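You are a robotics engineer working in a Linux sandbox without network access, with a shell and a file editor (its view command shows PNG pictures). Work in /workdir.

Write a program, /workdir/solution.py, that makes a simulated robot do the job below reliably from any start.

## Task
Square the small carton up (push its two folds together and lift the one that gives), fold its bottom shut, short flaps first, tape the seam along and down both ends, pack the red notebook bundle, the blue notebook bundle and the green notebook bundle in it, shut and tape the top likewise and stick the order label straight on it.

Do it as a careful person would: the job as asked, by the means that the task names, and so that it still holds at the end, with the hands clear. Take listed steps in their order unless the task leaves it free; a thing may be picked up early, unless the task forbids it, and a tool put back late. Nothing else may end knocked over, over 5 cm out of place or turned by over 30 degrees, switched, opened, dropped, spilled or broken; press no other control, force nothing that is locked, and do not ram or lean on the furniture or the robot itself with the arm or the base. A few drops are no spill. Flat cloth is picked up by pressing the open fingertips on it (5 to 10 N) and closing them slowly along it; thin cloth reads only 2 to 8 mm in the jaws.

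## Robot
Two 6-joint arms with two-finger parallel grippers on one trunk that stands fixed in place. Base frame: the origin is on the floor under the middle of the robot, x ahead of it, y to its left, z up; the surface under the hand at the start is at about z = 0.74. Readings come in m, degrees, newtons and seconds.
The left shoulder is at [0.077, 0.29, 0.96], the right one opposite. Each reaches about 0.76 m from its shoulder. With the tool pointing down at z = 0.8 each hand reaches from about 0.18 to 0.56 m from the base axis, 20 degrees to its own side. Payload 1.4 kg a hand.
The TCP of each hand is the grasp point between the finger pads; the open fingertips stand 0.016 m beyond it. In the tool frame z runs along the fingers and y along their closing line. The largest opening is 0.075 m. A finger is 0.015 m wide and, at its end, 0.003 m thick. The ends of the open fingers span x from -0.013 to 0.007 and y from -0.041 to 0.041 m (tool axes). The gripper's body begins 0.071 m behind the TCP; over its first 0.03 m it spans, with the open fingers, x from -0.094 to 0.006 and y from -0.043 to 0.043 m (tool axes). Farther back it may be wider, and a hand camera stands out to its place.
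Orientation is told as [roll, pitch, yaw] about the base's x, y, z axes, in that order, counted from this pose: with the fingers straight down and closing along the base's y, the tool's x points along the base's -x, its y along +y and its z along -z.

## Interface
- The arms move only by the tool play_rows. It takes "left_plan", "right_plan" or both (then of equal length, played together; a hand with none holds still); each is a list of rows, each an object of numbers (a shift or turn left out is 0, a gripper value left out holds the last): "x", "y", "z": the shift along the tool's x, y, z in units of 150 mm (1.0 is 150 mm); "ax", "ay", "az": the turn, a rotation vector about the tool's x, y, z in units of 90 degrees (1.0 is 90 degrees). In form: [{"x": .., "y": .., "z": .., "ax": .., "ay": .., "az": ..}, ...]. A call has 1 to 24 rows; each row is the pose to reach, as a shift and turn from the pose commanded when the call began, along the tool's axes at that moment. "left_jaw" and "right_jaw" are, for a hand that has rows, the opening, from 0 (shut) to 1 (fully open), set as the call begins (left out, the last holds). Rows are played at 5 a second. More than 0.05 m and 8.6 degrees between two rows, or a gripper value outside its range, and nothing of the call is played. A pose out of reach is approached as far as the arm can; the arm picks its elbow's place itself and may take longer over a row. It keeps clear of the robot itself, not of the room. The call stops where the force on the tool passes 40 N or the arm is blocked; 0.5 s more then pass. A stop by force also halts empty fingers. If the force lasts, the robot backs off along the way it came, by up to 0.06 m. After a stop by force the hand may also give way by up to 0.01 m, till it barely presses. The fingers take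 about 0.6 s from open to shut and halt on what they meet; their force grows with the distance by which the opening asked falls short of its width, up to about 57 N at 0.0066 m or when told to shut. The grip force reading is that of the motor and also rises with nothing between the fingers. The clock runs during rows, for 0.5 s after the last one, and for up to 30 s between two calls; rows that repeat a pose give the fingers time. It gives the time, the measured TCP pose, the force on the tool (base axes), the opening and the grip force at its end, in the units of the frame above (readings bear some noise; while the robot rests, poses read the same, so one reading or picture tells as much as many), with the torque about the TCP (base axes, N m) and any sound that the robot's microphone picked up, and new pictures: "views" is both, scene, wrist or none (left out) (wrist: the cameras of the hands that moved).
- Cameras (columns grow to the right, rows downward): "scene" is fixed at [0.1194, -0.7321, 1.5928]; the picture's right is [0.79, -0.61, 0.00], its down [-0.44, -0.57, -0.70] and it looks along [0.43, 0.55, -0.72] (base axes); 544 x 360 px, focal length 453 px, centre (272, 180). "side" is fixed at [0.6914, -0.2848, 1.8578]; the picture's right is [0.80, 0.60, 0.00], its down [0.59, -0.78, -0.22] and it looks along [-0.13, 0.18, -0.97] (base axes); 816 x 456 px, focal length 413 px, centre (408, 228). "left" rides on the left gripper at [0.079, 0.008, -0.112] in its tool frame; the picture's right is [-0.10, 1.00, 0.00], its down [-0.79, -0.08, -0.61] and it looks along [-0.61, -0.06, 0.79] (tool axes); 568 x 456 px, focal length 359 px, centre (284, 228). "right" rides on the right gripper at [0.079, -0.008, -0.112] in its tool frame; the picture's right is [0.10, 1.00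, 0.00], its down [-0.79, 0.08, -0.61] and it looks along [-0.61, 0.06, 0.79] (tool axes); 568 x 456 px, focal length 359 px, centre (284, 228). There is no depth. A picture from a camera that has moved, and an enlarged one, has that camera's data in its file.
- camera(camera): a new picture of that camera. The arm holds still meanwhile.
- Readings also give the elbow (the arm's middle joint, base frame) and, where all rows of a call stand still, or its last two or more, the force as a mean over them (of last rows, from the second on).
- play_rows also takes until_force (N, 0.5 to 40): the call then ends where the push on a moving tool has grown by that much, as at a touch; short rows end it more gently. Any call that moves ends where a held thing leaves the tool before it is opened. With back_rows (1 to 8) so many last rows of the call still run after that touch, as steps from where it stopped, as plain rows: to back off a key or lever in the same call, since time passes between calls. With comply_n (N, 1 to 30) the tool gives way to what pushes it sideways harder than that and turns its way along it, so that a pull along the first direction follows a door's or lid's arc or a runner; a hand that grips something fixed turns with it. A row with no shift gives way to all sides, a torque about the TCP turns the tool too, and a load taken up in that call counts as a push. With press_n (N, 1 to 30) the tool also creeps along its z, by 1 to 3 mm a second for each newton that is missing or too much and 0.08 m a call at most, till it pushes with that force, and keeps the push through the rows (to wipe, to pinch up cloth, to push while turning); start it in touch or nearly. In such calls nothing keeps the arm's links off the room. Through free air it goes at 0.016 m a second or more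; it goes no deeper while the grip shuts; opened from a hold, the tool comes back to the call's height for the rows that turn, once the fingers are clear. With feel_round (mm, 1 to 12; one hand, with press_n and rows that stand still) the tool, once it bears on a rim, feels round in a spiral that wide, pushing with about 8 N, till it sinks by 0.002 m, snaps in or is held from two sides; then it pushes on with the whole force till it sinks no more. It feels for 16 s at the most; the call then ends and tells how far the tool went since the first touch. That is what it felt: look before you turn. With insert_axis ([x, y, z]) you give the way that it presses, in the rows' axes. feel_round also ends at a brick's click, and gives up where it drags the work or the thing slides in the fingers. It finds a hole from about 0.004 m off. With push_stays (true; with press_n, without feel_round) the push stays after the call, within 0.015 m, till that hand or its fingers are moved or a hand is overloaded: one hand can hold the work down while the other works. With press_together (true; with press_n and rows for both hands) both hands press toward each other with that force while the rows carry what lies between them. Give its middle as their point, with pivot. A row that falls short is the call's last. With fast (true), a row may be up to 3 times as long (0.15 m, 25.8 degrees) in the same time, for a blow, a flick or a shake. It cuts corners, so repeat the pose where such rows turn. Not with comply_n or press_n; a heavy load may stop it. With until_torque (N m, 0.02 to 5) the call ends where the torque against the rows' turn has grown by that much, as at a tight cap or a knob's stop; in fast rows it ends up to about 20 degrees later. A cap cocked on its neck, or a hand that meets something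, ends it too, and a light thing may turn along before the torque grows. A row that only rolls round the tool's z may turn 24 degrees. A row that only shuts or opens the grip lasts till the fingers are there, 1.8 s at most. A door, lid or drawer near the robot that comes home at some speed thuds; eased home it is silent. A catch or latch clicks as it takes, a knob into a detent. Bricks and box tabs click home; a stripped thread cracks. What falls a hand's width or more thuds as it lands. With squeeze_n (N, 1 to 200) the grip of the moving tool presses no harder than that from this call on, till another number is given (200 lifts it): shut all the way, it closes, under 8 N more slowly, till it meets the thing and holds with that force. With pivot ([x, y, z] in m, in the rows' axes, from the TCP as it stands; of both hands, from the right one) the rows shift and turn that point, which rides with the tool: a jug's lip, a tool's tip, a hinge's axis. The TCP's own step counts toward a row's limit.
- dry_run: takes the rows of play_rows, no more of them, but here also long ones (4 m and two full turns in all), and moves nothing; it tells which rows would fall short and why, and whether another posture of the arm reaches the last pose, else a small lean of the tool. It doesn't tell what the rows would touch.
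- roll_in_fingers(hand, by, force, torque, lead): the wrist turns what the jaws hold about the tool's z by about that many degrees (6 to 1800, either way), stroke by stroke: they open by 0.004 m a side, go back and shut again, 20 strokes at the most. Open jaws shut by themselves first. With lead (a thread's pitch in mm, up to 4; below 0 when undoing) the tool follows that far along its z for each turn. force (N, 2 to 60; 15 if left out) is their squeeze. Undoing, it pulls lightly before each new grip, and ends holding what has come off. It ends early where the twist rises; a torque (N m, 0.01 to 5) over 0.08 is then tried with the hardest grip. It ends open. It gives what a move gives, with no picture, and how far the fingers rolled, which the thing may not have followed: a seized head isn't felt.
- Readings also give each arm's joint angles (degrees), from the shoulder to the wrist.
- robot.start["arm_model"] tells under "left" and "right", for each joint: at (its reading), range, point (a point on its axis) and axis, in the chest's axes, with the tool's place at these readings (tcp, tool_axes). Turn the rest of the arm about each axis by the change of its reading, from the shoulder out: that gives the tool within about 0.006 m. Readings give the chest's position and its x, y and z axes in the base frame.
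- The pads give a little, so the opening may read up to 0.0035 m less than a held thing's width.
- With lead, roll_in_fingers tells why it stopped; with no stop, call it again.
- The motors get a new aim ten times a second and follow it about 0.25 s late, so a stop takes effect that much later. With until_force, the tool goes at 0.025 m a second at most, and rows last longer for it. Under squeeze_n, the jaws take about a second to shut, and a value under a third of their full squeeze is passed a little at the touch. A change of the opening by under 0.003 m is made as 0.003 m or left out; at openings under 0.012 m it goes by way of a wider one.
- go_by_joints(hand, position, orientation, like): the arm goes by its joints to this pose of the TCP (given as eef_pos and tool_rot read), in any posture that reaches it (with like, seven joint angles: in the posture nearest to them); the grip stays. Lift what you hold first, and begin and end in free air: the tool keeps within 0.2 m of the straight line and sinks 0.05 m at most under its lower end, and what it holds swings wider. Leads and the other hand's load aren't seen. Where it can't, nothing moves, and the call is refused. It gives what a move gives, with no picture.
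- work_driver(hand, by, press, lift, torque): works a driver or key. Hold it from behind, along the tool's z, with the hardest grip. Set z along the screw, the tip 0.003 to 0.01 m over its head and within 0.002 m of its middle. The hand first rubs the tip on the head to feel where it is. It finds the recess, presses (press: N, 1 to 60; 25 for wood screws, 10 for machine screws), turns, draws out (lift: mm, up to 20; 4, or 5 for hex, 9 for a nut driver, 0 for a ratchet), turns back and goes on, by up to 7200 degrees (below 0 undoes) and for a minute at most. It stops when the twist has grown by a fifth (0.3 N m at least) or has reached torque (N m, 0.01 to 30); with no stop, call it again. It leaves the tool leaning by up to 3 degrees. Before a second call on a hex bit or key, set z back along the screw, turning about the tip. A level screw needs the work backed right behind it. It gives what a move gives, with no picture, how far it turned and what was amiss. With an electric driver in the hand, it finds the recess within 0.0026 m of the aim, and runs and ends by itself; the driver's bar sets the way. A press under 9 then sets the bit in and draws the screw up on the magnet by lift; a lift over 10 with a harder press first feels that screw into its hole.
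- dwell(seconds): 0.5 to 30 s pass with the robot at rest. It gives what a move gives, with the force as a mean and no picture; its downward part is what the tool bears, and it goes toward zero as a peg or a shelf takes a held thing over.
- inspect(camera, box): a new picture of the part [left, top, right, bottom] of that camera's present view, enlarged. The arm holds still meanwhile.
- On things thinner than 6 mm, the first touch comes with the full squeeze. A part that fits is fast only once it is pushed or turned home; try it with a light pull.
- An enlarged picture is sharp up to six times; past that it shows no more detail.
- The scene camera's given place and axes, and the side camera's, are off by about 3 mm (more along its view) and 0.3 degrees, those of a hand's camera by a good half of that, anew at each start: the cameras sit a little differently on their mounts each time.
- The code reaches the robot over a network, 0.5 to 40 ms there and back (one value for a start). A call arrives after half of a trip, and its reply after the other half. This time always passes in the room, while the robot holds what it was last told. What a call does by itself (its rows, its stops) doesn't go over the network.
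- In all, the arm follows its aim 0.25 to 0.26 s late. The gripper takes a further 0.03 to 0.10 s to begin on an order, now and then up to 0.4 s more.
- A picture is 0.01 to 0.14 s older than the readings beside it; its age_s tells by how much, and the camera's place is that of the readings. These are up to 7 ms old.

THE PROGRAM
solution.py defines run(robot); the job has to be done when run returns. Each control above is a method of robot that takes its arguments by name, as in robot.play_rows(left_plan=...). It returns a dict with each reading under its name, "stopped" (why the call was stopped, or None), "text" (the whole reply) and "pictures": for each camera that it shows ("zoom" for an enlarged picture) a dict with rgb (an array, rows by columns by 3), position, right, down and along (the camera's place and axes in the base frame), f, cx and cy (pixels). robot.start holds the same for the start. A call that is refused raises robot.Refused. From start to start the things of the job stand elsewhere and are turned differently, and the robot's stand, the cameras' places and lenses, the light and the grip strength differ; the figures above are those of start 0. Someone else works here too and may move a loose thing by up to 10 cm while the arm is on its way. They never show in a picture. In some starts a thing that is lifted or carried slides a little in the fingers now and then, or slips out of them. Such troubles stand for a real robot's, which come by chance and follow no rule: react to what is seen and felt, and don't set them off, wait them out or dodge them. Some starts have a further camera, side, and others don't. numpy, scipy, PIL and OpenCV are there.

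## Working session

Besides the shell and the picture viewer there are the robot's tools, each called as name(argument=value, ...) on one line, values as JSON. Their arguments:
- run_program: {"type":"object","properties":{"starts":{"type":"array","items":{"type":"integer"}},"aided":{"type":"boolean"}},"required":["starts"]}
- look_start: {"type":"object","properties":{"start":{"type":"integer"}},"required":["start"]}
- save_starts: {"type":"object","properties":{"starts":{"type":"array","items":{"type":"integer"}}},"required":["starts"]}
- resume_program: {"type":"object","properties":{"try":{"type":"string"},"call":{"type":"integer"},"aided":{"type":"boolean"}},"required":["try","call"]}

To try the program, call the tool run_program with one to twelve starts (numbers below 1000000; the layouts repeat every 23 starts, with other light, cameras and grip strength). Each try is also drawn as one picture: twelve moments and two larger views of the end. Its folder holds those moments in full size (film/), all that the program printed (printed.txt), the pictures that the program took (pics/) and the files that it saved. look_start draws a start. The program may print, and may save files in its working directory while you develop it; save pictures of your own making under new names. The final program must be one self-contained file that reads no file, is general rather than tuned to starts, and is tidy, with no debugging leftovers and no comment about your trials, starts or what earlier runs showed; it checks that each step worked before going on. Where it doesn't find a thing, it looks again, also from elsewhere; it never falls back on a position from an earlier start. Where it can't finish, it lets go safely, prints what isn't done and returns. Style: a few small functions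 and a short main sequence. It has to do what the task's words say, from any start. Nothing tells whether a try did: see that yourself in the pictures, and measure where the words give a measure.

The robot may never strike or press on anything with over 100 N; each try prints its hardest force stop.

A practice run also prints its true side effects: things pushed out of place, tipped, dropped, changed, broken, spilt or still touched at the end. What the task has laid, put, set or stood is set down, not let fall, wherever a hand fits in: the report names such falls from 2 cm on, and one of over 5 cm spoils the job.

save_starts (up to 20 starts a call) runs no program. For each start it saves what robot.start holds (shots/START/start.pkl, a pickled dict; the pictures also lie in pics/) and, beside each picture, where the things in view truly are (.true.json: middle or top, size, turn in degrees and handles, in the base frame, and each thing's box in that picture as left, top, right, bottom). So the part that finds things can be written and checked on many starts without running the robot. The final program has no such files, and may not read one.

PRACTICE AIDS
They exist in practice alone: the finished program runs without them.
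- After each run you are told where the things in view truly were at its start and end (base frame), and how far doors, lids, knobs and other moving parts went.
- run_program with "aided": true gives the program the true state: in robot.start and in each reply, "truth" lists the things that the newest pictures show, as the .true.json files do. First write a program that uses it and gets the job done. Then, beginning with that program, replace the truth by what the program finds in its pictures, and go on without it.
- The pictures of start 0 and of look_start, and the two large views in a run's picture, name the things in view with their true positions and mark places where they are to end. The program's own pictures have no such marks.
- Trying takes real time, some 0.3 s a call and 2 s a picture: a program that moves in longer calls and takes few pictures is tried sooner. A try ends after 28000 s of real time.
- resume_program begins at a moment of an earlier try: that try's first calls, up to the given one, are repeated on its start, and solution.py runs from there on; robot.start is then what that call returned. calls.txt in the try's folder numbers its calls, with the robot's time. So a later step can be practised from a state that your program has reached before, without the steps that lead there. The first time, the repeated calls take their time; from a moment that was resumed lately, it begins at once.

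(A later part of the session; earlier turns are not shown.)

```bash
cd /workdir && cat src/1_core.py src/2_shapes.py
```

```text
"""Makes up a small carton, packs three notebook bundles in it, tapes it shut and labels it.

Lengths are in metres, angles in degrees and forces in newtons.
"""
import re
from collections import namedtuple
from contextlib import contextmanager, suppress
from functools import partial
from itertools import product

import cv2
import numpy as np
from scipy import ndimage
from scipy.optimize import least_squares, lsq_linear
from scipy.spatial.transform import Rotation

X, Y, Z = np.eye(3)
ZERO = np.zeros(3)
SIDE = {"left": 1, "right": -1}
TABLE = 0.74
FINGERTIP = 0.014 * Z
WIDE = 0.075


class Failed(Exception):
    """A step did not work."""


class Slipped(Failed):
    """What a hand carried has left its fingers."""


# ---------------------------------------------------------------- geometry

def sin(angle):
    return np.sin(np.radians(angle))


def cos(angle):
    return np.cos(np.radians(angle))


def norm(v):
    return np.linalg.norm(v, axis=-1)


def unit(v):
    return np.asarray(v, float) / norm(v)


def heading(v):
    return np.degrees(np.arctan2(v[1], v[0]))


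def wrap(angle, period=360):
    return (angle + period / 2) % period - period / 2


def rot(axis, angle):
    return cv2.Rodrigues(np.radians(angle) * axis)[0]


def rotvec(R):
    return Rotation.from_matrix(R).as_rotvec(degrees=True)


def axes(z, x):
    """Axes with the given z, and x as near to the given one as can be."""
    y = unit(np.cross(z, x))
    return np.column_stack([np.cross(y, unit(z)), y, unit(z)])


def pointing(roll=0.0, pitch=0.0, yaw=0.0):
    """The axes of a tool that is turned from straight down about x, then y, then z."""
    return rot(Z, yaw) @ rot(Y, pitch) @ rot(X, roll) @ np.diag([-1.0, 1.0, -1.0])


class Pose(namedtuple("Pose", "p R push", defaults=(np.eye(3), ZERO))):
    """A place and its axes; as a hand's aim, also the force that the hand is to exert there."""

    def __matmul__(self, other):
        return Pose(self.at(other.p), self.R @ other.R, self.R @ other.push)

    def at(self, points):
        return self.p + np.asarray(points) @ self.R.T

    def local(self, points):
        return (np.asarray(points) - self.p) @ self.R

    def inverse(self):
        return Pose(self.local(ZERO), self.R.T)

    def shifted(self, by):
        return self._replace(p=self.p + np.asarray(by))

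    def pushing(self, force):
        return self._replace(push=np.asarray(force, float))

    def toward(self, other, t):
        return Pose(self.p + t * (other.p - self.p), self.R @ rot(rotvec(self.R.T @ other.R), t),
                    self.push + t * (other.push - self.push))

    def steps_to(self, other, length, angle):
        return max(norm(other.p - self.p) / length, norm(rotvec(self.R.T @ other.R)) / angle)

    @property
    def yaw(self):
        return heading(self.R[:, 0])


def on_table(x, y, yaw, height=0.0):
    return Pose(np.array([x, y, TABLE + height]), rot(Z, yaw))


def block(*spans):
    """The corners of a block that spans these x, y and z."""
    return np.array(list(product(*spans)), float)


def outline(corners):
    """The corners of a piece, and points on the lines between them."""
    return (corners[:, None] + 2 * corners).reshape(-1, 3) / 3


def outside(points, corners):
    """How far points lie outside a block (below zero inside it)."""
    over = np.maximum(corners.min(0) - points, points - corners.max(0))
    return norm(np.maximum(over, 0)) + np.minimum(over.max(-1), 0)


# ---------------------------------------------------------------- arms

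class Arm:
    """One arm: its kinematics, the errors of its joints and what it has last been told.

    Aims are those of its working point: the fingertip, or a point of the thing that it holds.
    """
    STIFFNESS = np.radians([50, 70, 70, 12, 9, 9])
    FRICTION_LAG = np.array([0.35, 0.55, 0.52, 0.65, 0.47, 0.37])
    PLAY = np.array([0.08, 0.08, 0.08, 0.2, 0.3, 0.3])
    JOINTS = [0, 1, 3, 4, 5, 6]
    STRAIGHT_ELBOW = 21
    USUAL = np.array([21, 36, 99, 45, 90, 21])

    def __init__(self, name, start):
        model, chest = start["arm_model"][name], np.array(start["chest position"])
        self.name = name
        self.rest, self.limits, points, hinges = (np.array(model[key], float)[self.JOINTS]
                                                  for key in ("at", "range", "point", "axis"))
        self.limits[2, 0] = self.STRAIGHT_ELBOW
        self.points, self.hinges = points + chest, hinges / norm(hinges)[:, None]
        self.rest_tool = Pose(model["tcp"] + chest, axes(model["tool_axes"][2], model["tool_axes"][0]))
        self.error, self.shift, self.camera_shift, self.lag = np.zeros(6), ZERO, ZERO, np.zeros(6)
        self.point, self.weight, self.weight_at, self.aim = FINGERTIP, 0.0, ZERO, self.rest_tool
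        self.read(start)
        self.rebase()

    def chain(self, q):
        """The tool's pose, and each joint's point and axis, at these joint angles."""
        link, points, hinges = Pose(self.shift), [], []
        for point, hinge, angle in zip(self.points, self.hinges, q - self.rest):
            points.append(link.at(point))
            hinges.append(link.R @ hinge)
            turn = link.R @ rot(hinge, angle)
            link = Pose(points[-1] - turn @ point, turn)
        return link @ self.rest_tool, np.array(points), np.array(hinges)

    def tool(self, q):
        return self.chain(q)[0]

    def working(self, q):
        return self.tool(q) @ Pose(self.point)

    def solve(self, aim, q, point=None, margin=3.0):
        """Joint angles near q that reach the aim; at a joint's limit its place counts before its axes."""
        low, high = self.limits.T + self.error + [[margin], [-margin]]
        weight = 0.2
        for _ in range(50):
            if np.any((q < low + 0.01) | (q > high - 0.01)):
                weight = 0.03
            tool, points, hinges = self.chain(q)
            place = tool.at(self.point if point is None else point)
            miss = np.r_[aim.p - place, weight * np.radians(rotvec(aim.R @ tool.R.T))]
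            jacobian = np.vstack([np.cross(hinges, place - points).T, weight * hinges.T])
            step = lsq_linear(np.vstack([jacobian, 0.017 * np.eye(6)]), np.degrees(np.r_[miss, np.zeros(6)]),
                              (low - q, high - q), method="bvls").x
            if abs(step).max() < 0.02:
                break
            q = q + step * min(1, 12 / abs(step).max())
        return q

    def posture(self, aim):
        """Joint angles for an aim, wherever the arm is now."""
        base = heading(aim.p - self.points[0]) * self.hinges[0, 2]
        tries = [self.solve(aim, np.array([base, 20, 95, 30, 90, roll])) for roll in (0, -80, 80)]
        return min(tries, key=lambda q: round(self.working(q).steps_to(aim, 0.002, 2)))

    def strain(self, aim):
        """How far an aim is out of reach, in millimetres or degrees."""
        return self.working(self.posture(aim)).steps_to(aim, 0.001, 1)

    def read(self, reply):
        self.reading = Pose(np.array(reply[self.name + "_eef_pos"]), pointing(*reply[self.name + "_tool_rot"]))
        self.motors = np.array(reply[self.name + "_joint angles"])[self.JOINTS]
        self.q = self.motors + self.error + self.flex(self.motors, self.aim.push)
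        self.width = reply[self.name + "_width"]
        self.force = np.array(reply[self.name + "_force"])

    def rebase(self):
        """After a stop, the robot counts rows from about where the hand is."""
        self.told, self.aim_q, self.aim = self.reading.shifted(self.shift), self.q, self.now
        self.told_q, self.trim, self.adrift = self.motors, np.zeros(6), True

    def anchor(self):
        """After a move through free air, what the hand is off its aim shows where rows truly count from."""
        self.told, self.adrift = self.tool(self.q) @ self.tool(self.aim_q).inverse() @ self.told, False
        self.told_q = self.solve(self.told, self.told_q, ZERO, margin=-5)

    def correct(self, error, miss, camera_shift):
        """Takes on the errors of the joints, of the tool's place over the table and of the camera's mount."""
        self.q, self.aim_q = self.q + error - self.error, self.aim_q + error - self.error
        self.shift = miss + self.tool(self.USUAL).p - self.tool(self.USUAL + error + self.flex(self.USUAL, ZERO)).p
        self.error, self.camera_shift = error, camera_shift
        self.told, self.aim = self.tool(self.told_q), self.working(self.aim_q)

    @property
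    def now(self):
        return self.working(self.q)

    def carry(self, point=FINGERTIP, weight=0.0, weight_at=ZERO):
        """Says what the hand holds, in the tool's axes; without arguments, nothing."""
        self.point, self.weight, self.weight_at, self.trim = point, weight, weight_at, np.zeros(6)
        self.aim = self.working(self.aim_q)

    def lead(self, q, push, own_weight=0.0):
        """How far ahead of q the soft joints have to be told, to bear their load and to push."""
        tool, points, hinges = self.chain(q)
        loads = ((self.point, push), (self.weight_at, self.weight * Z), ((-0.03, 0, -0.1), own_weight * Z))
        return sum(np.cross(hinges, tool.at(at) - points) @ force for at, force in loads) / self.STIFFNESS

    def flex(self, q, push):
        """How far the gears give beyond what the motors read, by bending and by their play."""
        lead = self.lead(q, push, own_weight=7.0)
        return -0.05 * lead - self.PLAY * np.tanh(3 * lead * self.STIFFNESS)

    def orders(self, aims):
        """For each aim: itself, its joint angles, the lag by friction and the joint angles to ask for."""
        q, lag = self.aim_q, self.lag
        for aim in aims:
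            before, q = q, self.solve(aim, q)
            if self.working(q).steps_to(aim, 0.008, 45) > 1:
                raise Failed(f"the {self.name} hand cannot reach {aim.p.round(2)}")
            lag = np.clip(lag + 4 * (q - before), -self.FRICTION_LAG, self.FRICTION_LAG)
            asked = q - self.error - self.flex(q, aim.push) + lag + self.trim + self.lead(q, aim.push)
            yield aim, q, lag, np.clip(asked, self.limits[:, 0] + 1.5, self.limits[:, 1] - 1.5)

    def row(self, asked):
        change = self.told.inverse() @ self.tool(asked)
        values = np.r_[change.p / 0.15, rotvec(change.R) / 90]
        return dict(zip(("x", "y", "z", "ax", "ay", "az"), values.tolist()))


class Hands:
    """Moves the two arms."""

    def __init__(self, robot):
        self.robot = robot
        self.left, self.right = Arm("left", robot.start), Arm("right", robot.start)
        self.heard = ""

    def __getitem__(self, name):
        return getattr(self, name)

    def go(self, left=None, right=None, step=0.03, wait=0, left_jaw=None, right_jaw=None, **options):
        """Moves through an aim or a list of aims a hand; jaws are openings. False if it was stopped."""
        ways = {arm: [arm.aim] + ([way] if isinstance(way, Pose) else list(way))
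                for arm, way in ((self.left, left), (self.right, right)) if way is not None}
        aims = {arm: [] for arm in ways}
        for k in range(1, min(map(len, ways.values()))):
            count = int(max(max(way[k - 1].steps_to(way[k], step, 7), norm(way[k].push - way[k - 1].push) / 2.5)
                            for way in ways.values()) * 0.999) + 1
            for arm, way in ways.items():
                aims[arm] += [way[k - 1].toward(way[k], (i + 1) / count) for i in range(count)]
        jaws = {"left_jaw": left_jaw, "right_jaw": right_jaw}
        options.update({key: float(width / WIDE) for key, width in jaws.items() if width is not None})
        orders = {arm: list(arm.orders(way + way[-1:] * wait)) for arm, way in aims.items()}
        while all(orders.values()):
            orders = self.subdivide(orders)
            played = self.play({arm: rows[:24] for arm, rows in orders.items()}, options)
            if played is None:
                return False
            orders = {arm: rows[played:] for arm, rows in orders.items()}
        return True

    @staticmethod
    def subdivide(orders):
        """Puts in more rows where the step between two is longer than the robot takes."""
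        rows, last = {arm: [] for arm in orders}, {arm: arm.told_q for arm in orders}
        for together in zip(*orders.values()):
            count = int(max(arm.tool(last[arm]).steps_to(arm.tool(order[3]), 0.044, 7.7)
                            for arm, order in zip(orders, together))) + 1
            for arm, order in zip(orders, together):
                rows[arm] += [(*order[:3], q) for q in np.linspace(last[arm], order[3], count + 1)[1:]]
                last[arm] = order[3]
        return rows

    def play(self, orders, options):
        """Tells how many rows are done; nothing if the arms cannot go on."""
        plans = {arm.name + "_plan": [arm.row(order[3]) for order in rows] for arm, rows in orders.items()}
        reply = self.robot.play_rows(**plans, **options)
        self.heard += reply.get("heard") or ""
        for arm, rows in orders.items():
            arm.aim, arm.aim_q, arm.lag, arm.told_q = rows[-1]
            arm.told = arm.tool(arm.told_q)
        short = re.search(r"out of reach.*?rows? (\d+)", reply["text"])
        cut_short = reply["stopped"] or short
        for arm in (self.left, self.right):
            arm.read(reply)
            if cut_short:
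                arm.rebase()
        for arm in orders:
            if arm.weight and arm.width < 0.008:
                arm.carry()
                raise Slipped(f"something slipped out of the {arm.name} hand")
        if not cut_short:
            return len(rows)
        if "left the tool" in reply["text"]:
            return int(re.search(r"stopped in row (\d+)", reply["text"])[1]) - 1
        if short and "stopped in row" not in reply["text"]:
            return int(short[1])

    def both(self, pairs, **options):
        return self.go(*zip(*pairs), **options)

    def swing(self, name, aim, **options):
        """Goes to an aim through free air, each joint turning evenly."""
        arm = self[name]
        goal = arm.posture(aim)
        way = np.linspace(arm.aim_q, goal, int(abs(goal - arm.aim_q).max() / 5) + 2)[1:]
        arm.trim = np.zeros(6)
        if self.go(**{name: [arm.working(q) for q in way]}, **{"step": 0.04, **options}) and arm.adrift and len(way) > 2:
            arm.anchor()

    def grip(self, name, width, **options):
        """Sets the jaws where the hand is, and tells the opening that they come to."""
        self.go(**{name: self[name].aim, name + "_jaw": width}, wait=3, **options)
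        return self[name].width

    def settle(self, name):
        """In free air, takes out what the hand is still off its aim."""
        arm = self[name]
        for _ in range(3):
            if arm.now.steps_to(arm.working(arm.aim_q), 0.0015, 1.0) > 1:
                arm.trim = arm.trim + np.clip(0.8 * (arm.aim_q - arm.q), -3, 3)
                self.go(**{name: arm.aim})


# ---------------------------------------------------------------- shapes

FLAT_CARTON = [block((-0.1335, 0.1335), (-0.028, 0.188), (0, 0.0035)), block((-0.056, 0.056), (-0.1915, 0.1915), (0.002, 0.007)),
               block((-0.1335, 0.1335), (-0.188, 0.028), (0.006, 0.012)), block((-0.130, 0.130), (-0.188, 0.188), (0.003, 0.009))]
HALF_WIDTH, HALF_LENGTH, HALF_HEIGHT, FLAP = 0.0835, 0.1135, 0.056, 0.08
MOUTH = block((-0.076, 0.076), (-0.106, 0.106), (HALF_HEIGHT + FLAP - 0.006,))
UNDER_LID = block((-HALF_WIDTH, HALF_WIDTH), (-HALF_LENGTH, HALF_LENGTH), (-0.2, 0.03))
ROBOT_STAND = block((-0.06, 0.18), (-0.42, 0.42), (0.82, 0.893))
BUNDLE_HEIGHT, LABEL_HEIGHT, GUN_HEIGHT = 0.093, 0.075, 0.029
BUNDLE = block((-0.0635, 0.0635), (-0.022, 0.022), (-BUNDLE_HEIGHT, 0))
LABEL = block((-0.057, 0.057), (-0.038, 0.038), (0,))
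FEEDER = block((-0.057, 0.086), (-0.06, 0.06), (-0.075, 0))
GUN_HANDLE = block((-0.29, -0.163), (0.0335, 0.0535), (-0.016, 0.016))
GUN_ROLLER, GUN_HUB, GUN_MIDDLE, GUN_TAIL = np.array([(0.003, 0.009, 0), (-0.103, 0.063, 0), (-0.125, 0.05, 0), (-0.24, 0.0435, 0)])
ROLLER = 0.0125
GUN_ROLL, GUN_TIP = (hub + [(radius * cos(a), radius * sin(a), z) for a in range(0, 360, 20) for z in (-0.024, 0.024)]
                     for hub, radius in ((GUN_HUB, 0.054), (GUN_ROLLER, ROLLER)))
GUN_PLATE = np.array([(x, y, -0.028) for x, y in ((-0.179, 0.025), (-0.179, 0.08), (-0.074, 0.08), (0.005, 0.013), (0, 0.005))])
GUN_NOSE = block((-0.06, 0.013), (-0.013, 0.035), (-0.029, 0.029))


def carton_plates(skew, upper, lower):
    """Walls and flaps about the carton's middle: x across it, y along the seam.

    upper: how far the front, left, back and right flaps are folded in; lower: those beneath.
    """
    posts = np.array([(a * HALF_WIDTH * cos(skew), b * HALF_LENGTH + a * HALF_WIDTH * sin(skew), 0)
                      for a, b in ((-1, -1), (-1, 1), (1, 1), (1, -1), (-1, -1))])
    plates = []
    for k, angle in enumerate(upper):
        edge = posts[k:k + 2]
        along = unit(edge[1] - edge[0])
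        plates.append(np.vstack([edge + HALF_HEIGHT * Z, edge - HALF_HEIGHT * Z]))
        for up, fold in ((Z, angle), (-Z, lower)):
            hinge = edge + np.outer([0.005, -0.005], along) + up * (HALF_HEIGHT - 0.004 * (k % 2))
            plates.append(np.vstack([hinge, hinge + FLAP * (cos(fold) * up + sin(fold) * np.cross(along, Z))]))
    return plates


def hand_parts(width):
    """The fingers, body and camera of a hand as convex pieces, in the tool's axes."""
    finger = np.vstack([block((-0.005, 0.005), (0, 0.003), (0.016,)), block((-0.02,), (0, 0.007), (-0.006,)),
                        block((-0.094, 0.007), (-0.002, 0.023), (-0.055, -0.071))]) + width / 2 * Y
    return [finger, finger * [1, -1, 1], block((-0.094, 0.006), (-0.046, 0.046), (-0.065, -0.105)),
            block((-0.076, -0.012), (-0.032, 0.032), (-0.105, -0.16)),
            block((0, 0.07), (-0.012, 0.012), (-0.118, -0.132)), block((0.066, 0.107), (-0.024, 0.024), (-0.103, -0.145))]


def arm_parts(arm, q, width):
    """The hand and the links of an arm as convex pieces, from the fingers to the shoulder."""
    tool, joints, hinges = arm.chain(q)
    links = [Pose(joints[k], axes(joints[k + 1] - joints[k], hinges[k])).at(
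        block((-half, half), (-half, half), (-half, norm(joints[k + 1] - joints[k]) + half)))
        for k, half in ((4, 0.036), (3, 0.036), (2, 0.046), (1, 0.046))]
    return [tool.at(part) for part in hand_parts(width)] + links
```

```bash
cd /workdir && cat src/3_vision.py src/4_find.py
```

```text
# ---------------------------------------------------------------- vision

Colour = namedtuple("Colour", "hue spread strength")
CARD, TAPE, GUN, HANDLE = Colour(55, 22, 0.15), Colour(55, 22, 0.47), Colour(32, 41, 0.42), Colour(4, 13, 0.55)
BUNDLE_COLOURS = {"red": Colour(-26, 14, 0.45), "blue": Colour(-114, 22, 0.33), "green": Colour(155, 25, 0.3)}


class View:
    """A picture: its camera, its lightness and tint, and where the robot is not in the way."""

    def __init__(self, picture, pose):
        self.pose, self.f, self.centre = pose, picture["f"], np.array([picture["cx"], picture["cy"]]) - 0.5
        logs = np.log(cv2.GaussianBlur(np.float32(picture["rgb"]), (0, 0), 0.9) + 4)
        self.light = logs.mean(2)
        self.tint = logs[..., 0] - logs[..., 1] + 1j * (logs[..., 1] - logs[..., 2])
        self.clear = np.ones(self.light.shape, bool)

    def pixels(self, points):
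        local = self.pose.local(points)
        return self.centre + self.f * local[..., :2] / np.maximum(local[..., 2:], 0.01)

    def rays(self, pixels):
        """Directions of pixels, in the camera's axes."""
        return np.c_[(pixels - self.centre) / self.f, np.ones(len(pixels))]

    def ground(self, pixels, height):
        """Where the rays of pixels come to that height over the table."""
        rays = self.rays(pixels) @ self.pose.R.T
        return self.pose.p + rays * (TABLE + height - self.pose.p[2]) / np.minimum(rays[:, 2:], -0.01)

    def sample(self, image, points):
        """An image's values at points in the room; not a number where they cannot be seen."""
        where = np.moveaxis(self.pixels(points)[..., ::-1], -1, 0)
        return ndimage.map_coordinates(np.where(self.clear, image, np.nan), where, order=1, cval=np.nan)

    def covered(self, parts):
        mask = np.zeros(self.light.shape, np.uint8)
        for part in parts:
            cv2.fillConvexPoly(mask, cv2.convexHull(np.int32(16 * self.pixels(part))), 1, shift=4)
        return mask

    def shows(self, colour):
        return (abs(self.tint) > colour.strength) & (abs(wrap(np.angle(self.tint, True) - colour.hue)) < colour.spread)

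    def cast(self):
        """The tint that light grey things have in this camera."""
        tints, cast = self.tint[(self.light > np.median(self.light)) & (self.light < 5.42)], 0.11 + 0.06j
        for spread in (0.16, 0.1, 0.05):
            cast = tints[abs(tints - cast) < spread].mean()
        return cast


class Eyes:
    """Takes views with the cameras."""

    def __init__(self, robot, hands):
        self.robot, self.hands = robot, hands
        self.fixed = {name: picture for name, picture in robot.start["pictures"].items() if name not in SIDE}
        self.turn = {name: np.eye(3) for name in self.fixed}
        self.cast = {name: View(picture, None).cast() for name, picture in robot.start["pictures"].items()}

    def view(self, name, picture):
        pose = Pose(np.array(picture["position"]), axes(picture["along"], picture["right"]))
        view = View(picture, pose)
        view.camera = name
        view.tint -= self.cast[name]
        if name in self.fixed:
            view.mount = pose
        else:
            arm = self.hands[name]
            view.mount = arm.reading.inverse() @ pose
            view.q = arm.q - arm.error
        self.place(view)
        parts = [part for arm in (self.hands.left, self.hands.right)
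                 for part in arm_parts(arm, arm.q, arm.width)[:4 if arm.name == name else None]]
        ahead = [part for part in parts if view.pose.local(part)[:, 2].max() > 0.02]
        view.clear = cv2.dilate(view.covered(ahead), np.ones((19, 19))) == 0
        return view

    def place(self, view):
        """Works out where a view's camera truly was."""
        if view.camera in self.fixed:
            view.pose = Pose(view.mount.p, self.turn[view.camera] @ view.mount.R)
        else:
            arm = self.hands[view.camera]
            view.pose = arm.tool(view.q + arm.error) @ view.mount.shifted(arm.camera_shift)

    def take(self, name):
        return self.view(name, self.robot.camera(camera=name)["pictures"][name])

    def enlarged(self, target, radius):
        """What the fixed cameras see round a point."""
        views = []
        for name, picture in self.fixed.items():
            whole = self.view(name, picture)
            middle, half = whole.pixels(target), whole.f * radius / norm(target - whole.pose.p)
            box = np.clip([middle - half, middle + half], 0, whole.light.shape[::-1]).astype(int)
            if (box[1] - box[0]).min() > max(half, 20):
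                views.append(self.view(name, self.robot.inspect(camera=name, box=box.ravel().tolist())["pictures"]["zoom"]))
        return views

    def look(self, name, place, target, roll=0):
        """Takes a hand's camera to a place, turned to a target, and gives its view."""
        self.hands.swing(name, watching(self.hands[name], place, target, roll), **{name + "_jaw": 0})
        return self.take(name)


def watching(arm, place, target, roll=0):
    """The aim at which the camera, at about that place, sees the target clear of the fingers."""
    line = unit(np.subtract(target, place))
    R = rot(line, roll) @ axes(line, arm.points[0] - target - 0.5 * Z) @ rot(Y, 24)
    return Pose(place + R @ [-0.079, 0, 0.126], R)


def climb(score, guesses, steps):
    """The best of the guesses, improved by ever smaller steps, and its score."""
    guesses, moves = np.array(guesses, float), np.diag(steps)[np.nonzero(steps)]
    moves = np.vstack([0 * moves[:1], moves, -moves])
    best, size = guesses[np.argmax(score(guesses))], 1.0
    while size > 0.03:
        scores = score(best + size * moves)
        best = best + size * moves[np.argmax(scores)]
        size /= 1 if np.argmax(scores) else 2
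    return best, scores.max()


def fit_shape(views, masks, shape, guesses, steps, draw=View.covered):
    """The values with which shape(*values) covers the masks best, and how well it does."""
    votes = [np.float32((2.0 * mask - 1) * view.clear) for view, mask in zip(views, masks)]

    def agreement(values):
        thing = shape(*values)
        return sum(vote[draw(view, thing).view(bool)].sum() for view, vote in zip(views, votes))

    best = climb(lambda guesses: np.array([agreement(values) for values in guesses]), guesses, steps)[0]
    return best, overlap(views, masks, [draw(view, shape(*best)) for view in views])


def overlap(views, masks, drawings):
    """How well drawings match the masks round them (0 to 1)."""
    shared = either = 0
    for view, mask, inside in zip(views, masks, drawings):
        near = cv2.dilate(inside, np.ones((41, 41)))
        shared += np.sum(view.clear & mask & (inside > 0))
        either += np.sum(view.clear & (mask & (near > 0) | (inside > 0)))
    return shared / (either + 100)


def across_rim(corners, widths):
    """Pairs of points inside and outside the rim of a level rectangle."""
    middle, half = corners.mean(0), np.ptp(corners, axis=0) / 2
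    return np.array([[middle + half * (out + t * np.cross(Z, out)) + side * width * out for side in (-1, 1)]
                     for out in (X, Y, -X, -Y) for t in np.linspace(-0.8, 0.8, 6) for width in widths])


def contrast(view, image, pairs, places, height):
    """At each place (x, y, yaw), how well the first of each pair of points outshines the second (-1 to 1)."""
    flat = np.multiply.outer(np.exp(1j * np.radians(places[:, 2])), pairs @ [1, 1j, 0]) + (places @ [1, 1j, 0])[:, None, None]
    values = view.sample(image, np.stack([flat.real, flat.imag, np.full(flat.shape, TABLE + height)], -1))
    return np.nan_to_num(np.tanh(3 * (values[..., 0] - values[..., 1]))).mean(1)


def blobs(view, mask, height):
    """The middles of a mask's patches, if they lie at that height and within reach."""
    stats, middles = cv2.connectedComponentsWithStats(np.uint8(ndimage.binary_erosion(mask & view.clear)))[2:]
    places = view.ground(middles[1:][stats[1:, 4] > 12], height)
    return places[(norm(places[:, :2]) < 1.05) & (places[:, 0] > 0.2), :2]


def card_outline(view):
    """Rays to where the largest piece of card in a view meets the bare table."""
    pieces = ndimage.label(ndimage.binary_closing(view.shows(CARD) & ~view.shows(TAPE), iterations=3))[0]
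    card = pieces == 1 + np.argmax(np.bincount(pieces.ravel(), minlength=2)[1:])
    if card.sum() < 2000:
        return np.zeros((0, 3))
    table = (abs(view.tint) < 0.11) & (view.light > np.median(view.light[card]) - 0.25)
    other = ndimage.binary_opening(~card & ~table, iterations=3) | ~view.clear
    edge = card & ~ndimage.binary_erosion(card) & ndimage.binary_dilation(table, iterations=4)
    edge &= ~ndimage.binary_dilation(other, iterations=7, border_value=1)
    return view.rays(np.argwhere(edge)[::5, ::-1])


def calibrate(eyes, views, flat):
    """Finds the errors of the joints and cameras by which all views of the flat carton agree.

    Tells the carton's place, and how many pixels its outlines still stray.
    """
    outlines = [card_outline(view) for view in views]
    spread = np.r_[0.1, 0.1, 30, np.tile([1.2, 0.7, 0.7, 2.2, 2.2, 2.5] + [0.004] * 3 + [0.0015] * 3, 2), [0.3] * 3 * len(eyes.fixed)]

    def misses(scaled):
        values = scaled * spread
        for arm, own in zip((eyes.hands.left, eyes.hands.right), values[3:27].reshape(2, 12)):
            arm.correct(own[:6], own[6:9], own[9:])
        eyes.turn = {name: rot(turn, 1) for name, turn in zip(eyes.fixed, values[27:].reshape(-1, 3))}
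        found = []
        for view, rays in zip(views, outlines):
            eyes.place(view)
            camera = on_table(*flat + values[:3]).inverse() @ view.pose
            rays = rays @ camera.R.T
            off = [(abs(camera.p + rays * (z - camera.p[2]) / rays[:, 2:] - plate.mean(0)) - np.ptp(plate, axis=0) / 2)[:, :2].max(1)
                   for plate in FLAT_CARTON for z in plate[:2, 2]]
            found.append(np.min(off, 0) * 900 * abs(rays[:, 2]) / norm(rays))
        return np.concatenate(found)

    scaled = np.zeros(len(spread))
    for softness in (12, 4, 1.5):
        def residuals(scaled):
            miss = misses(scaled)
            return np.r_[0.2 * miss / (1 + (miss / softness) ** 2) ** 0.4, scaled]
        scaled = least_squares(residuals, scaled, max_nfev=12).x
    return flat + (scaled * spread)[:3], np.percentile(abs(misses(scaled)), 80)


# ---------------------------------------------------------------- finding things

SURE = 0.75
Sighting = namedtuple("Sighting", "place sureness")


class Job:
    """The robot, and what is known of the table and the things on it."""

    def __init__(self, robot):
        self.hands = Hands(robot)
        self.eyes = Eyes(robot, self.hands)
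        self.flat = self.carton = self.stance = self.gun = self.gun_home = self.label = None
        self.bundles, self.skew, self.views = {}, 0.0, []
        self.near_edge = self.left_edge = None

    @property
    def lid(self):
        """The middle of the standing carton's upper opening."""
        return self.carton.shifted((2 * HALF_HEIGHT + FLAP * cos(self.stance.lower)) * Z)


def from_shoulder(arm, target, turn, reach, height):
    """A place at that reach from the shoulder and height over the table, turned aside from the way to the target."""
    way = heading(target - arm.points[0]) + turn
    return np.array([*arm.points[0][:2], TABLE]) + [reach * cos(way), reach * sin(way), height]


def look_down(job, name, target, turn=0, height=0.40):
    """A hand's view of a place on the table, from as steeply above as the arm can."""
    arm = job.hands[name]
    reach = np.clip(norm((target - arm.points[0])[:2]) - 0.17, 0.14, 0.34)
    return job.eyes.look(name, from_shoulder(arm, target, turn, reach, height), target)


def fit_flat(views):
    guesses = block(np.arange(0.3, 0.71, 0.05), np.arange(-0.5, 0.11, 0.05), range(-60, 61, 20))
    return fit_shape(views, [view.shows(CARD) & ~view.shows(TAPE) for view in views],
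                     lambda *place: [on_table(*place).at(FLAT_CARTON[-1])], guesses, (0.02, 0.02, 8))


def fit_bundle(view, colour):
    """A bundle, by the coloured patch on its band and the gaps between its notebooks; and how sure that is."""
    hue = BUNDLE_COLOURS[colour]
    strength = (view.tint * np.exp(-1j * np.radians(hue.hue))).real
    patch = across_rim(block((0.0062, 0.0168), (-0.0165, 0.0165), (0,)), (0.001, 0.0025))
    gaps = np.array([[(x, y + beside, 0), (x, y, 0)] for x in np.outer((-1, 1), np.arange(0.026, 0.06, 0.003)).ravel()
                     for y in (-0.009, 0.009) for beside in (-0.009, 0.009)])
    band = np.array([[(end * (0.021 - by), y, 0), (end * (0.021 + by), y, 0)]
                     for end in (-1, 1) for y in (-0.009, 0.009) for by in (0.0015, 0.004)])
    guesses = [(x - 0.0115 * cos(yaw), y - 0.0115 * sin(yaw), yaw)
               for x, y in blobs(view, view.shows(hue), BUNDLE_HEIGHT) for yaw in range(0, 360, 6)]

    def score(places):
        return sum(share * contrast(view, image, pairs, places, BUNDLE_HEIGHT)
                   for share, image, pairs in ((0.5, strength, patch), (0.3, view.light, gaps), (0.2, view.light, band)))

    place, sureness = climb(score, guesses or [ZERO], (0.002, 0.002, 2))
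    return Sighting(on_table(*place, BUNDLE_HEIGHT), sureness)


def fit_label(view):
    """The label, as a light oblong on its dark feeder; and how sure that is."""
    rim = across_rim(LABEL, (0.001, 0.003, 0.007))
    rim = rim[rim[:, 0, 0] > -0.02]
    guesses = block(np.arange(0.35, 0.9, 0.008), np.arange(-0.3, 0.45, 0.008), range(-60, 61, 8))
    guesses = guesses[np.argsort(contrast(view, view.light, rim[2::3], guesses, LABEL_HEIGHT))[-300:]]
    place, sureness = climb(lambda places: contrast(view, view.light, rim, places, LABEL_HEIGHT), guesses, (0.003, 0.003, 3))
    return Sighting(on_table(*place, LABEL_HEIGHT), sureness)


def draw_gun(view, gun):
    """Where a view shows the gun's handle, roll and roller; from one side, its grey plate hides part of them."""
    plate = [gun.at(GUN_PLATE)] if gun.local(view.pose.p)[2] < 0 else []
    return view.covered(map(gun.at, (GUN_HANDLE, GUN_ROLL, GUN_TIP))) & ~view.covered(plate)


def fit_gun(views, roll=0, height=GUN_HEIGHT, pitch=0, tilting=0):
    """The tape gun, if it has about that roll and pitch and its handle is about that high; and how sure that is."""
    def gun(x, y, yaw, height, pitch, roll):
        return on_table(x, y, yaw, height) @ Pose(ZERO, rot(Y, pitch) @ rot(X, roll)) @ Pose(-GUN_MIDDLE)

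    guesses = [(x + 0.1 * cos(pitch) * cos(yaw), y + 0.1 * cos(pitch) * sin(yaw), yaw, height - 0.1 * sin(pitch), pitch, roll)
               for view in views for x, y in blobs(view, view.shows(HANDLE), height) for yaw in range(0, 360, 20)]
    values, sureness = fit_shape(views, [view.shows(GUN) for view in views], gun, guesses or [np.zeros(6)],
                                 (0.008, 0.008, 4, 0.001 * tilting, tilting, tilting), draw_gun)
    return Sighting(gun(*values), sureness)


def surest(sightings):
    return max(sightings, key=lambda sighting: sighting.sureness)


def sight_gun(job, target, turn):
    """Unless the gun lies where it was put, more views tell how it has fallen."""
    views = [look_down(job, "right", target, turn)]
    lying = fit_gun(views)
    if job.gun is None or lying.sureness > SURE and lying.place.steps_to(job.gun, 0.03, 8) < 1:
        return lying
    beyond = target + 0.08 * unit((target - job.hands.right.points[0]) * (X + Y))
    views += [look_down(job, "right", beyond, turn + aside) for aside in (-35, 35)] + job.eyes.enlarged(target, 0.3)
    for view in views if job.carton else ():
        view.clear &= view.shows(HANDLE) | (view.covered([job.lid.at(1.1 * UNDER_LID)]) == 0)
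    fallen = surest(fit_gun(views, roll, *slope, tilting=8)
                    for roll, slope in product((0, 90, 180, 270), ((0.03, 0), (0.035, -20), (0.13, 30), (0.2, 60))))
    log('fallen %.2f %.2f' % (lying.sureness, fallen.sureness))
    if lying.sureness > SURE and lying.place.steps_to(fallen.place, 0.04, 15) < 1:
        return lying
    return Sighting(fallen.place, fallen.sureness + 0.15)


def seek(sight, target, what, middle=ZERO):
    """Looks where a thing should be, and round about, till a view that is turned to it shows it well."""
    round_about, seen = [target + 0.14 * rot(Z, angle) @ X for angle in (180, -90, 0, 90)], None
    for turn in (0, 0, 15, -15, 0, 20, -20, 0):
        thing, sureness = sight(target, turn)
        if sureness > SURE:
            seen = thing
            if norm(thing.at(middle) - target) < 0.06:
                break
        moved = sureness > 0.6 and norm(thing.at(middle) - target) > 0.03
        target = thing.at(middle) if moved else round_about.pop(0) if round_about else target
    if seen is None:
        raise Failed(f"the {what} is not to be seen")
    return seen


def find_gun(job, near):
    job.gun = seek(partial(sight_gun, job), np.r_[near[:2], TABLE + GUN_HEIGHT], "tape gun", GUN_MIDDLE)
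    return job.gun


def find_label(job, near):
    job.label = seek(lambda *way: fit_label(look_down(job, "left", *way)), near, "order label")
    return job.label


def find_bundle(job, colour, near):
    job.bundles[colour] = seek(lambda *way: fit_bundle(look_down(job, "left", *way), colour),
                               np.r_[near[:2], TABLE + BUNDLE_HEIGHT], colour + " bundle")
    return job.bundles[colour]


def table_edge(views, normal, places, stretch):
    """The table's edge, as the longest straight change of colour square to that direction."""
    line = TABLE * Z + places[:, None, None] * normal + stretch[:, None] * (X + Y - normal)
    changes = []
    for view in views:
        images = (np.where(ndimage.binary_dilation(view.shows(CARD)), np.nan, view.light), view.light, view.tint.real, view.tint.imag)
        inner, outer = (np.array([view.sample(image, line + side * 0.004 * (X - Y)) for image in images]) for side in (1, -1))
        changes.append(np.tanh(8 * abs(inner - outer)[1:].sum(0)) + 0 * inner[0])
    changes = np.hstack(changes)
    score = np.nansum(changes, 1) / (np.isfinite(changes).sum(1) + 30)
    return places[np.argmax(score)]


def circle_views(job, name, target):
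    """Views of a target with the arm's joints in many different places."""
    stations = ((0, 0.20, 0.42, 0), (14, 0.30, 0.33, 60), (-18, 0.22, 0.44, 75), (-35, 0.33, 0.30, 20), (-30, 0.18, 0.30, -30),
                (-20, 0.32, 0.41, -70), (10, 0.17, 0.33, -75), (16, 0.28, 0.28, -25), (-5, 0.15, 0.27, 35), (-38, 0.26, 0.46, 0))
    return [job.eyes.look(name, from_shoulder(job.hands[name], target, -SIDE[name] * turn, reach, height), target, SIDE[name] * roll)
            for turn, reach, height, roll in stations]


def gauge_robot(job):
    """Finds the flat carton and, by it, the errors of the arms and cameras. Gives the views that this took."""
    eyes = job.eyes
    views = [eyes.view(name, picture) for name, picture in eyes.robot.start["pictures"].items()]
    for _ in range(3):
        flat = fit_flat(views[-4:])[0]
        middle = on_table(*flat).p
        rest(job, "left")
        views = circle_views(job, "right", middle)
        rest(job, "right")
        views += eyes.enlarged(middle, 0.25) + circle_views(job, "left", middle)
        flat, stray = calibrate(eyes, views, flat)
        if stray < 6:
            job.flat = on_table(*flat)
            return views
    raise Failed("the views of the flat carton do not agree")


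def survey(job):
    """Finds the edges of the table and all the things on it."""
    views = gauge_robot(job) + [look_down(job, "left", np.array([x, y, TABLE + BUNDLE_HEIGHT]))
                                for x, y in ((0.36, 0.02), (0.56, 0.05), (0.52, 0.27), (0.36, 0.27))]
    job.near_edge = table_edge(views, X, np.arange(0.19, 0.45, 0.002), np.arange(-0.6, 0.3, 0.01))
    job.left_edge = table_edge(views, Y, np.arange(0.24, 0.6, 0.002), np.arange(0.3, 0.8, 0.01))
    for colour in BUNDLE_COLOURS:
        place, sureness = surest(fit_bundle(view, colour) for view in views[-4:])
        job.bundles[colour] = place if sureness > SURE else find_bundle(job, colour, place.p)
    place, sureness = surest(map(fit_label, views[-4:]))
    job.label = place if sureness > SURE else find_label(job, place.p)
    rest(job, "left")
    job.gun_home = find_gun(job, job.flat.p + [0.06, -0.38, 0])


def rest(job, name):
    """Takes a hand up and aside."""
    job.hands.swing(name, Pose(np.array([0.33, 0.22 if name == "left" else -0.45, 1.03]), pointing(0, -20)))
```

```bash
cd /workdir && cat src/5_stage.py src/7_shut.py
```

```text
# ---------------------------------------------------------------- picking and placing

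WORK_ROOM = 0.125


def clearance(job, points, ignore=None):
    """How far points keep from the robot's stand and from the things beside the carton."""
    things = [(Pose(ZERO), ROBOT_STAND), (job.label, FEEDER), (job.gun, GUN_HANDLE), (job.gun, GUN_ROLL)]
    things += [(place, BUNDLE) for colour, place in job.bundles.items() if colour != ignore]
    return min(outside(place.local(points), corners).min() for place, corners in things)


def awkwardness(job, name, aim):
    """How far an aim is out of reach or too near to things, in millimetres or degrees."""
    arm = job.hands[name]
    points = np.vstack([outline(part) for part in arm_parts(arm, arm.posture(aim), 0)[:-2]])
    return int(arm.strain(aim) + 1000 * max(0, 0.02 - clearance(job, points)))


def pick(job, name, aim, opening, widths, still_there, squeeze=200):
    """Comes down on a thing, if it is still there, and grips it; widths: the least and the most that it can measure."""
    hands = job.hands
    hands.swing(name, aim.shifted(0.12 * Z), **{name + "_jaw": opening})
    hands.go(**{name: aim.shifted(0.05 * Z)})
    hands.settle(name)
    if still_there(job.eyes.take(name)):
        hands.go(**{name: aim})
        hands.settle(name)
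        if hands[name].now.p[2] - aim.p[2] < 0.012 and widths[0] < hands.grip(name, 0, squeeze_n=squeeze) < widths[1]:
            return
    log('missed', hands[name].width)
    raise Slipped(f"the {name} hand missed")


def let_go(job, name, opening=WIDE):
    """Opens a hand and lifts it clear."""
    arm = job.hands[name]
    arm.carry()
    job.hands.grip(name, opening, squeeze_n=200)
    job.hands.go(**{name: arm.aim.pushing(ZERO).shifted(np.clip(TABLE + 0.3 - arm.aim.p[2], 0, 0.12) * Z)})


def set_down(job, name, aim, opening=WIDE):
    """Lowers what a hand holds till it stands, and lets go of it."""
    hands = job.hands
    hands.go(**{name: aim.shifted(0.012 * Z)})
    hands.settle(name)
    hands[name].carry()
    hands.go(**{name: aim.shifted(-0.002 * Z)}, step=0.005, wait=1)
    let_go(job, name, opening)


def despite_slips(job, colour, action):
    """Takes a bundle and does an action with it; begins anew where it is missed or slips out of the fingers."""
    near = job.bundles[colour].p
    for _ in range(6):
        with suppress(Slipped):
            take_bundle(job, colour, near)
            return action(job, colour)
        log('slipped')
        near = job.hands.left.now.p
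        let_go(job, "left", 0.07)
    raise Failed(f"the {colour} bundle could not be held")


def bundle_grip(bundle, lean=10):
    return bundle @ Pose(np.array([-0.012, 0, -0.010]), pointing(0, -lean)) @ Pose(FINGERTIP)


def take_bundle(job, colour, near):
    """Grips a bundle across its top, the way round that suits the arm."""
    def still_there(view):
        place, sureness = fit_bundle(view, colour)
        return sureness > 0.4 and norm(place.p - bundle.p) < 0.012

    arm, bundle = job.hands.left, find_bundle(job, colour, near)
    aim = min((bundle_grip(bundle @ Pose(ZERO, rot(Z, turn))) for turn in (0, 180)),
              key=lambda aim: arm.strain(aim) + 0.02 * abs(arm.posture(aim)[5]))
    pick(job, "left", aim, 0.07, (0.0375, 0.0495), still_there)
    arm.carry(weight=3.5, weight_at=0.035 * Z)


def free_place(job, colour):
    """A place for a bundle that is out of the way and easy to reach."""
    def crowding(place):
        points, reach = place.at(outline(BUNDLE)), norm((place.p - job.hands.left.points[0])[:2])
        margins = (points[:, 0].min() - job.near_edge + 0.03, min(job.left_edge + 0.02, 0.44) - points[:, 1].max(),
                   points[:, 1].min() - WORK_ROOM + 0.02, 0.5 - reach, reach - 0.24, clearance(job, points, colour) - 0.015)
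        return np.exp(-100 * np.array(margins)).sum()

    places = block(np.arange(0.3, 0.56, 0.015), np.arange(0.13, 0.4, 0.015), (0, -45, -85))
    return min((on_table(*place, BUNDLE_HEIGHT) for place in places), key=crowding)


def move_bundle(job, colour):
    place = free_place(job, colour)
    job.hands.go(left=[job.hands.left.aim.shifted(0.12 * Z), bundle_grip(place).shifted(0.12 * Z)])
    set_down(job, "left", bundle_grip(place), 0.07)
    job.bundles[colour] = place


def make_room(job):
    """Stands the bundles clear of where the carton is made up."""
    for colour in sorted(job.bundles, key=lambda colour: -job.bundles[colour].p[1]):
        if job.bundles[colour].at(BUNDLE)[:, 1].min() < WORK_ROOM:
            despite_slips(job, colour, move_bundle)


# ---------------------------------------------------------------- handling the tape gun

def gun_grip(back=0.195, lean=20, turn=0, depth=0.017):
    """The fingertips' aim on the gun's handle, that far back from its roller."""
    return Pose(np.array([-back, 0.0435, 0]), pointing(0, -lean) @ rot(Z, turn)) @ Pose(depth * Z)


def tail_grips(gun):
    """Aims across the rear half of the handle, whichever side of the gun is up."""
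    tail = max((gun @ Pose(GUN_TAIL, rot(X, turn)) for turn in (0, 90, 180, 270)), key=lambda tail: tail.R[2, 2])
    return [tail @ Pose(ZERO, rot(X, roll) @ pointing(0, -lean) @ rot(Z, turn)) @ Pose(0.014 * Z)
            for roll, lean, turn in product((0, 15, -15), (0, 20, -20, 35, -30), (0, 180))]


def hindrance(job, aim):
    """How far the right hand at an aim is out of reach or into the table, the gun or the carton, in millimetres."""
    points = aim.at(np.vstack([outline(part) for part in hand_parts(0)[2:]]) - FINGERTIP)
    things = [(job.gun, GUN_ROLL), (job.gun, GUN_HANDLE)] + ([(job.lid, UNDER_LID)] if job.carton else [])
    room = min(points[:, 2].min() - TABLE, *(outside(place.local(points), corners).min() for place, corners in things))
    return int(job.hands.right.strain(aim) + 1000 * max(0, 0.012 - room))


def gun_stand(job):
    """Where the gun is out of the way and can be gripped the way round that taping needs."""
    handle = np.array([max(0.28, job.near_edge - 0.04), -0.69, 0])
    yaw = heading(handle - job.hands.right.points[0]) + 78
    return on_table(*handle[:2], yaw, GUN_HEIGHT) @ Pose(-GUN_HANDLE.mean(0))


@contextmanager
def minding_gun(job):
    """Where the gun is missed or slips out of the fingers, notes where to look for it and takes the hand away."""
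    try:
        yield
    except Slipped:
        log('slipped')
        job.gun = Pose(job.hands.right.reading.p - GUN_MIDDLE)
        let_go(job, "right")


def take_gun(job, aim, squeeze=200):
    def still_there(view):
        log('handle', overlap([view], [view.shows(GUN)], [draw_gun(view, job.gun)]))
        return overlap([view], [view.shows(GUN)], [draw_gun(view, job.gun)]) > 0.3

    pick(job, "right", aim, WIDE, (0.015, 0.038), still_there, squeeze)
    job.hands.right.carry(FINGERTIP, 4.0, FINGERTIP + aim.local(job.gun.at(GUN_MIDDLE)))


def carry_gun(job, grip, goal):
    take_gun(job, job.gun @ grip)
    job.hands.go(right=[(gun @ grip).shifted(0.035 * Z) for gun in (job.gun, goal)])
    set_down(job, "right", goal @ grip)
    job.gun = goal


def right_gun(job, aim):
    """Lifts the gun loosely by the end of its handle till it hangs, and lays it down on its plate."""
    hands, arm = job.hands, job.hands.right
    goal = work_place(job, 0.39, -0.55, 54).shifted(GUN_HEIGHT * Z) @ Pose(-GUN_MIDDLE)
    _, across, through = aim.R[:, 1] @ job.gun.R
    outward = unit((aim.p - arm.points[0]) * (X + Y))

    def held(ahead, height, lean, roll):
        return goal @ Pose(GUN_TAIL + [ahead, 0, height], rot(X, -roll) @ pointing(0, -lean) @ rot(Z, 180 * (across < through)))

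    take_gun(job, aim, squeeze=10)
    arm.carry(ZERO, 4.0)
    hanging = Pose(np.r_[(arm.points[0] + 0.42 * outward)[:2], TABLE + 0.32], axes(0.3 * outward - Z, np.cross(Z, aim.R[:, 1])))
    hands.go(right=[arm.aim.shifted(0.2 * Z), hanging], step=0.015)
    hands.swing("right", held(0.14, 0.29, -15, 18))
    hands.go(right=held(0.14, 0.27, 35, 12))
    hands.go(right=[held(0.07, 0.19, 35, 3), held(0, 0.004, 10, 50 * through ** 2)], step=0.012)
    let_go(job, "right")
    job.gun = goal


def drag_gun(job):
    """With the fingertips on its roll, pulls the gun toward the free part of the table; from its edge, it tips over."""
    hands = job.hands
    top = np.r_[job.gun.at(GUN_HUB)[:2], job.gun.at(GUN_ROLL)[:, 2].max() + 0.005]
    way, axle = work_place(job, 0.35, -0.5).p - top, job.gun.R[:, 2]
    way = unit((axle * (axle @ way) if abs(axle[2]) < 0.5 else way) * (X + Y))
    aim = min((Pose(top, pointing(0, -lean, heading(top - hands.right.points[0])) @ rot(Z, turn))
               for lean in (20, 35, 50, 65) for turn in (0, 80, -80)), key=partial(hindrance, job))
    log('drag', hindrance(job, aim))
    hands.swing("right", aim.shifted(0.08 * Z + 0.03 * way), right_jaw=0.01)
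    hands.go(right=aim.shifted(0.02 * Z))
    hands.settle("right")
    hands.go(right=[aim, aim.pushing(-5 * Z), aim.shifted(0.12 * way).pushing(3 * way - 5 * Z), aim.shifted(0.12 * way + 0.1 * Z)], step=0.012)
    job.gun = job.gun.shifted(0.12 * way)


def move_gun(job, goal):
    """Takes the gun to the goal, from wherever it lies or has fallen."""
    grips = [gun_grip(*way) for way in ((0.195, 20), (0.195, 35), (0.22, 38), (0.25, 38), (0.19, 20, 180))]
    for _ in range(8):
        gun = find_gun(job, job.gun.at(GUN_MIDDLE))
        if norm(gun.at(GUN_HANDLE) - goal.at(GUN_HANDLE)).max() < 0.025:
            return
        grip = min(grips, key=lambda grip: max(8, hindrance(job, gun @ grip), job.hands.right.strain(goal @ grip)))
        by_tail = min(tail_grips(gun), key=partial(hindrance, job))
        log('hindrance', hindrance(job, gun @ grip), hindrance(job, by_tail))
        with minding_gun(job):
            if gun.R[2, 2] > 0.98 and abs(wrap(gun.yaw - goal.yaw)) < 65 and hindrance(job, gun @ grip) < 20:
                carry_gun(job, grip, goal)
            elif hindrance(job, by_tail) < 8:
                right_gun(job, by_tail)
            else:
                drag_gun(job)
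    raise Failed("the tape gun could not be put in its place")


# ---------------------------------------------------------------- shutting the flaps

SHORT_HINGE, LONG_HINGE = 0.107, 0.08


def from_end(side, tilt, twist=0):
    """The axes of a hand that reaches in over an end of the carton, with its jaws closing across the seam."""
    return rot(Y, twist) @ axes(-cos(tilt) * Z - side * sin(tilt) * Y, side * Y)


def on_flap(hinge, outward, angle, R, force, reach=0.06):
    """The aim that pushes on the outside of a flap, which is folded in by that angle."""
    face, to_tip = sin(angle) * Z + cos(angle) * outward, cos(angle) * Z - sin(angle) * outward
    return Pose(hinge + reach * to_tip + 0.005 * face, R, -force * face)


def fold_short_flaps(job, lid, fold):
    def folded(angle, force):
        return [lid @ on_flap(side * SHORT_HINGE * Y - 0.004 * Z, side * Y, angle, from_end(side, 45), force)
                for side in SIDE.values()]

    for name, aim in zip(SIDE, folded(-40, 0)):
        job.hands.swing(name, aim.shifted(0.05 * Z), **{name + "_jaw": 0})
    job.hands.both([folded(-20, 0), folded(0, 0)] + [folded(angle, 2) for angle in np.linspace(10, fold, 8)], step=0.01)
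    log('short')
    job.hands.go(*(aim.shifted(0.1 * Z) for aim in folded(80, 0)))


def straddling(lid, twist, opening, inward, beside=0.008, height=0.0, force=0.0, tilt=55):
    """The aims at which each hand has one finger on a short flap and the other behind the back flap."""
    finger = np.array([0.078 - beside, 0, height]) + rot(Y, twist) @ X * opening / 2
    return [lid @ Pose(finger + side * (SHORT_HINGE - inward) * Y, from_end(side, tilt, twist), -force * Z) for side in SIDE.values()]


def pinching(lid, twist, opening, inward, force):
    """The aim at which the right hand has the back flap's end between its fingers."""
    return straddling(lid, twist, opening, inward, height=0.003, force=force, tilt=78)[1]


def trap_short_flaps(job, lid):
    """Holds the short flaps down and tips the back flap over them; the right hand keeps it there."""
    hands = job.hands
    hands.go(*straddling(lid, -25, WIDE, 0.045, 0.03, 0.085, tilt=45), left_jaw=WIDE, right_jaw=WIDE, wait=1)
    hands.both([straddling(lid, -25, WIDE, 0.04, 0.02, 0.05), straddling(lid, -25, WIDE, 0.045, 0.02, -0.003, 4),
                straddling(lid, -35, WIDE, 0.045, 0.014, 0, 6)], step=0.012)
    log('down')
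    for twist, opening, inward in ((-40, 0.05, 0.04), (-50, 0.03, 0.035), (-55, 0.01, 0.03)):
        hands.go(*straddling(lid, twist, opening, inward, force=7), step=0.005, left_jaw=opening, right_jaw=opening, wait=1)
    log('trap')
    hands.go(right=pinching(lid, -55, 0.01, 0.02, 4))
    log('tilt')
    hands.go(right=pinching(lid, -55, 0.004, 0.02, 4), right_jaw=0, wait=1)
    log('pinch', hands.right.width)
    hands.go(left=straddling(lid, -52, 0.03, 0.03, 0.014, force=2)[0], left_jaw=0.03, wait=1)
    log('open')
    hands.go(straddling(lid, -52, 0.03, -0.04, 0.014, 0.003)[0], hands.right.aim.pushing(lid.R @ [0, -1.5, -4]), step=0.015)
    log('out')


def fold_long_flaps(job, lid):
    """While the right hand holds the back flap, the left one presses the front flap down; then the back flap follows."""
    hands = job.hands

    def front(x, z, ahead=0.0, down=0.0, y=-0.01):
        return (lid @ Pose(np.array([x, y, z]), from_end(1, 30, -35), ahead * X - down * Z),
                pinching(lid, -55, 0.004, 0.02, 0).pushing(-ahead * lid.R[:, 0]))

    def back(angle, force=0.0, y=-0.04):
        return lid @ on_flap(LONG_HINGE * X + y * Y, X, angle, from_end(-1, 52), force, 0.068)

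    hands.both([front(0, 0.1, y=0.16), front(-0.115, 0.11), front(-0.115, 0.065)], left_jaw=0)
    log('before')
    hands.both([front(-0.07, 0.067, 2), front(-0.035, 0.065, 3, 2), front(-0.005, 0.048, 2.5, 3),
                front(-0.008, 0.025, 1, 4, 0.01), front(-0.025, 0, 0, 10, 0.03)], step=0.01)
    log('front')
    hands.go(right=pinching(lid, -50, 0.03, 0.02, 2), right_jaw=0.03, wait=1)
    hands.go(right=pinching(lid, -45, 0.03, -0.04, 0), step=0.015)
    log('out')
    hands.go(right=[back(0, y=-0.14), back(0)], right_jaw=0)
    hands.go(right=[back(angle, 4) for angle in (20, 35, 50, 65, 78)] + [back(90, 8)], step=0.008, wait=15)
    log('shut')
    hands.both([(front(-0.03, 0.04, y=0.03)[0], back(65)), (front(-0.06, 0.07, y=0.03)[0], back(30))])
    hands.go(hands.left.aim.shifted(0.06 * Z), hands.right.aim.shifted(0.06 * Z))


def shut_flaps(job):
    """Folds the upper flaps, the short ones first. The long ones spring half way back till they are taped."""
    for _ in range(2):
        fold_short_flaps(job, job.lid, 96 if job.stance.lower else 115)
        trap_short_flaps(job, job.lid)
        fold_long_flaps(job, job.lid)
        expect_carton(job, job.carton, *(job.stance._replace(upper=flaps) for flaps in (SPRUNG, (0, 50, 0, 50))))
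        if job.stance.upper == SPRUNG:
            return
    raise Failed("the flaps would not stay folded")
```

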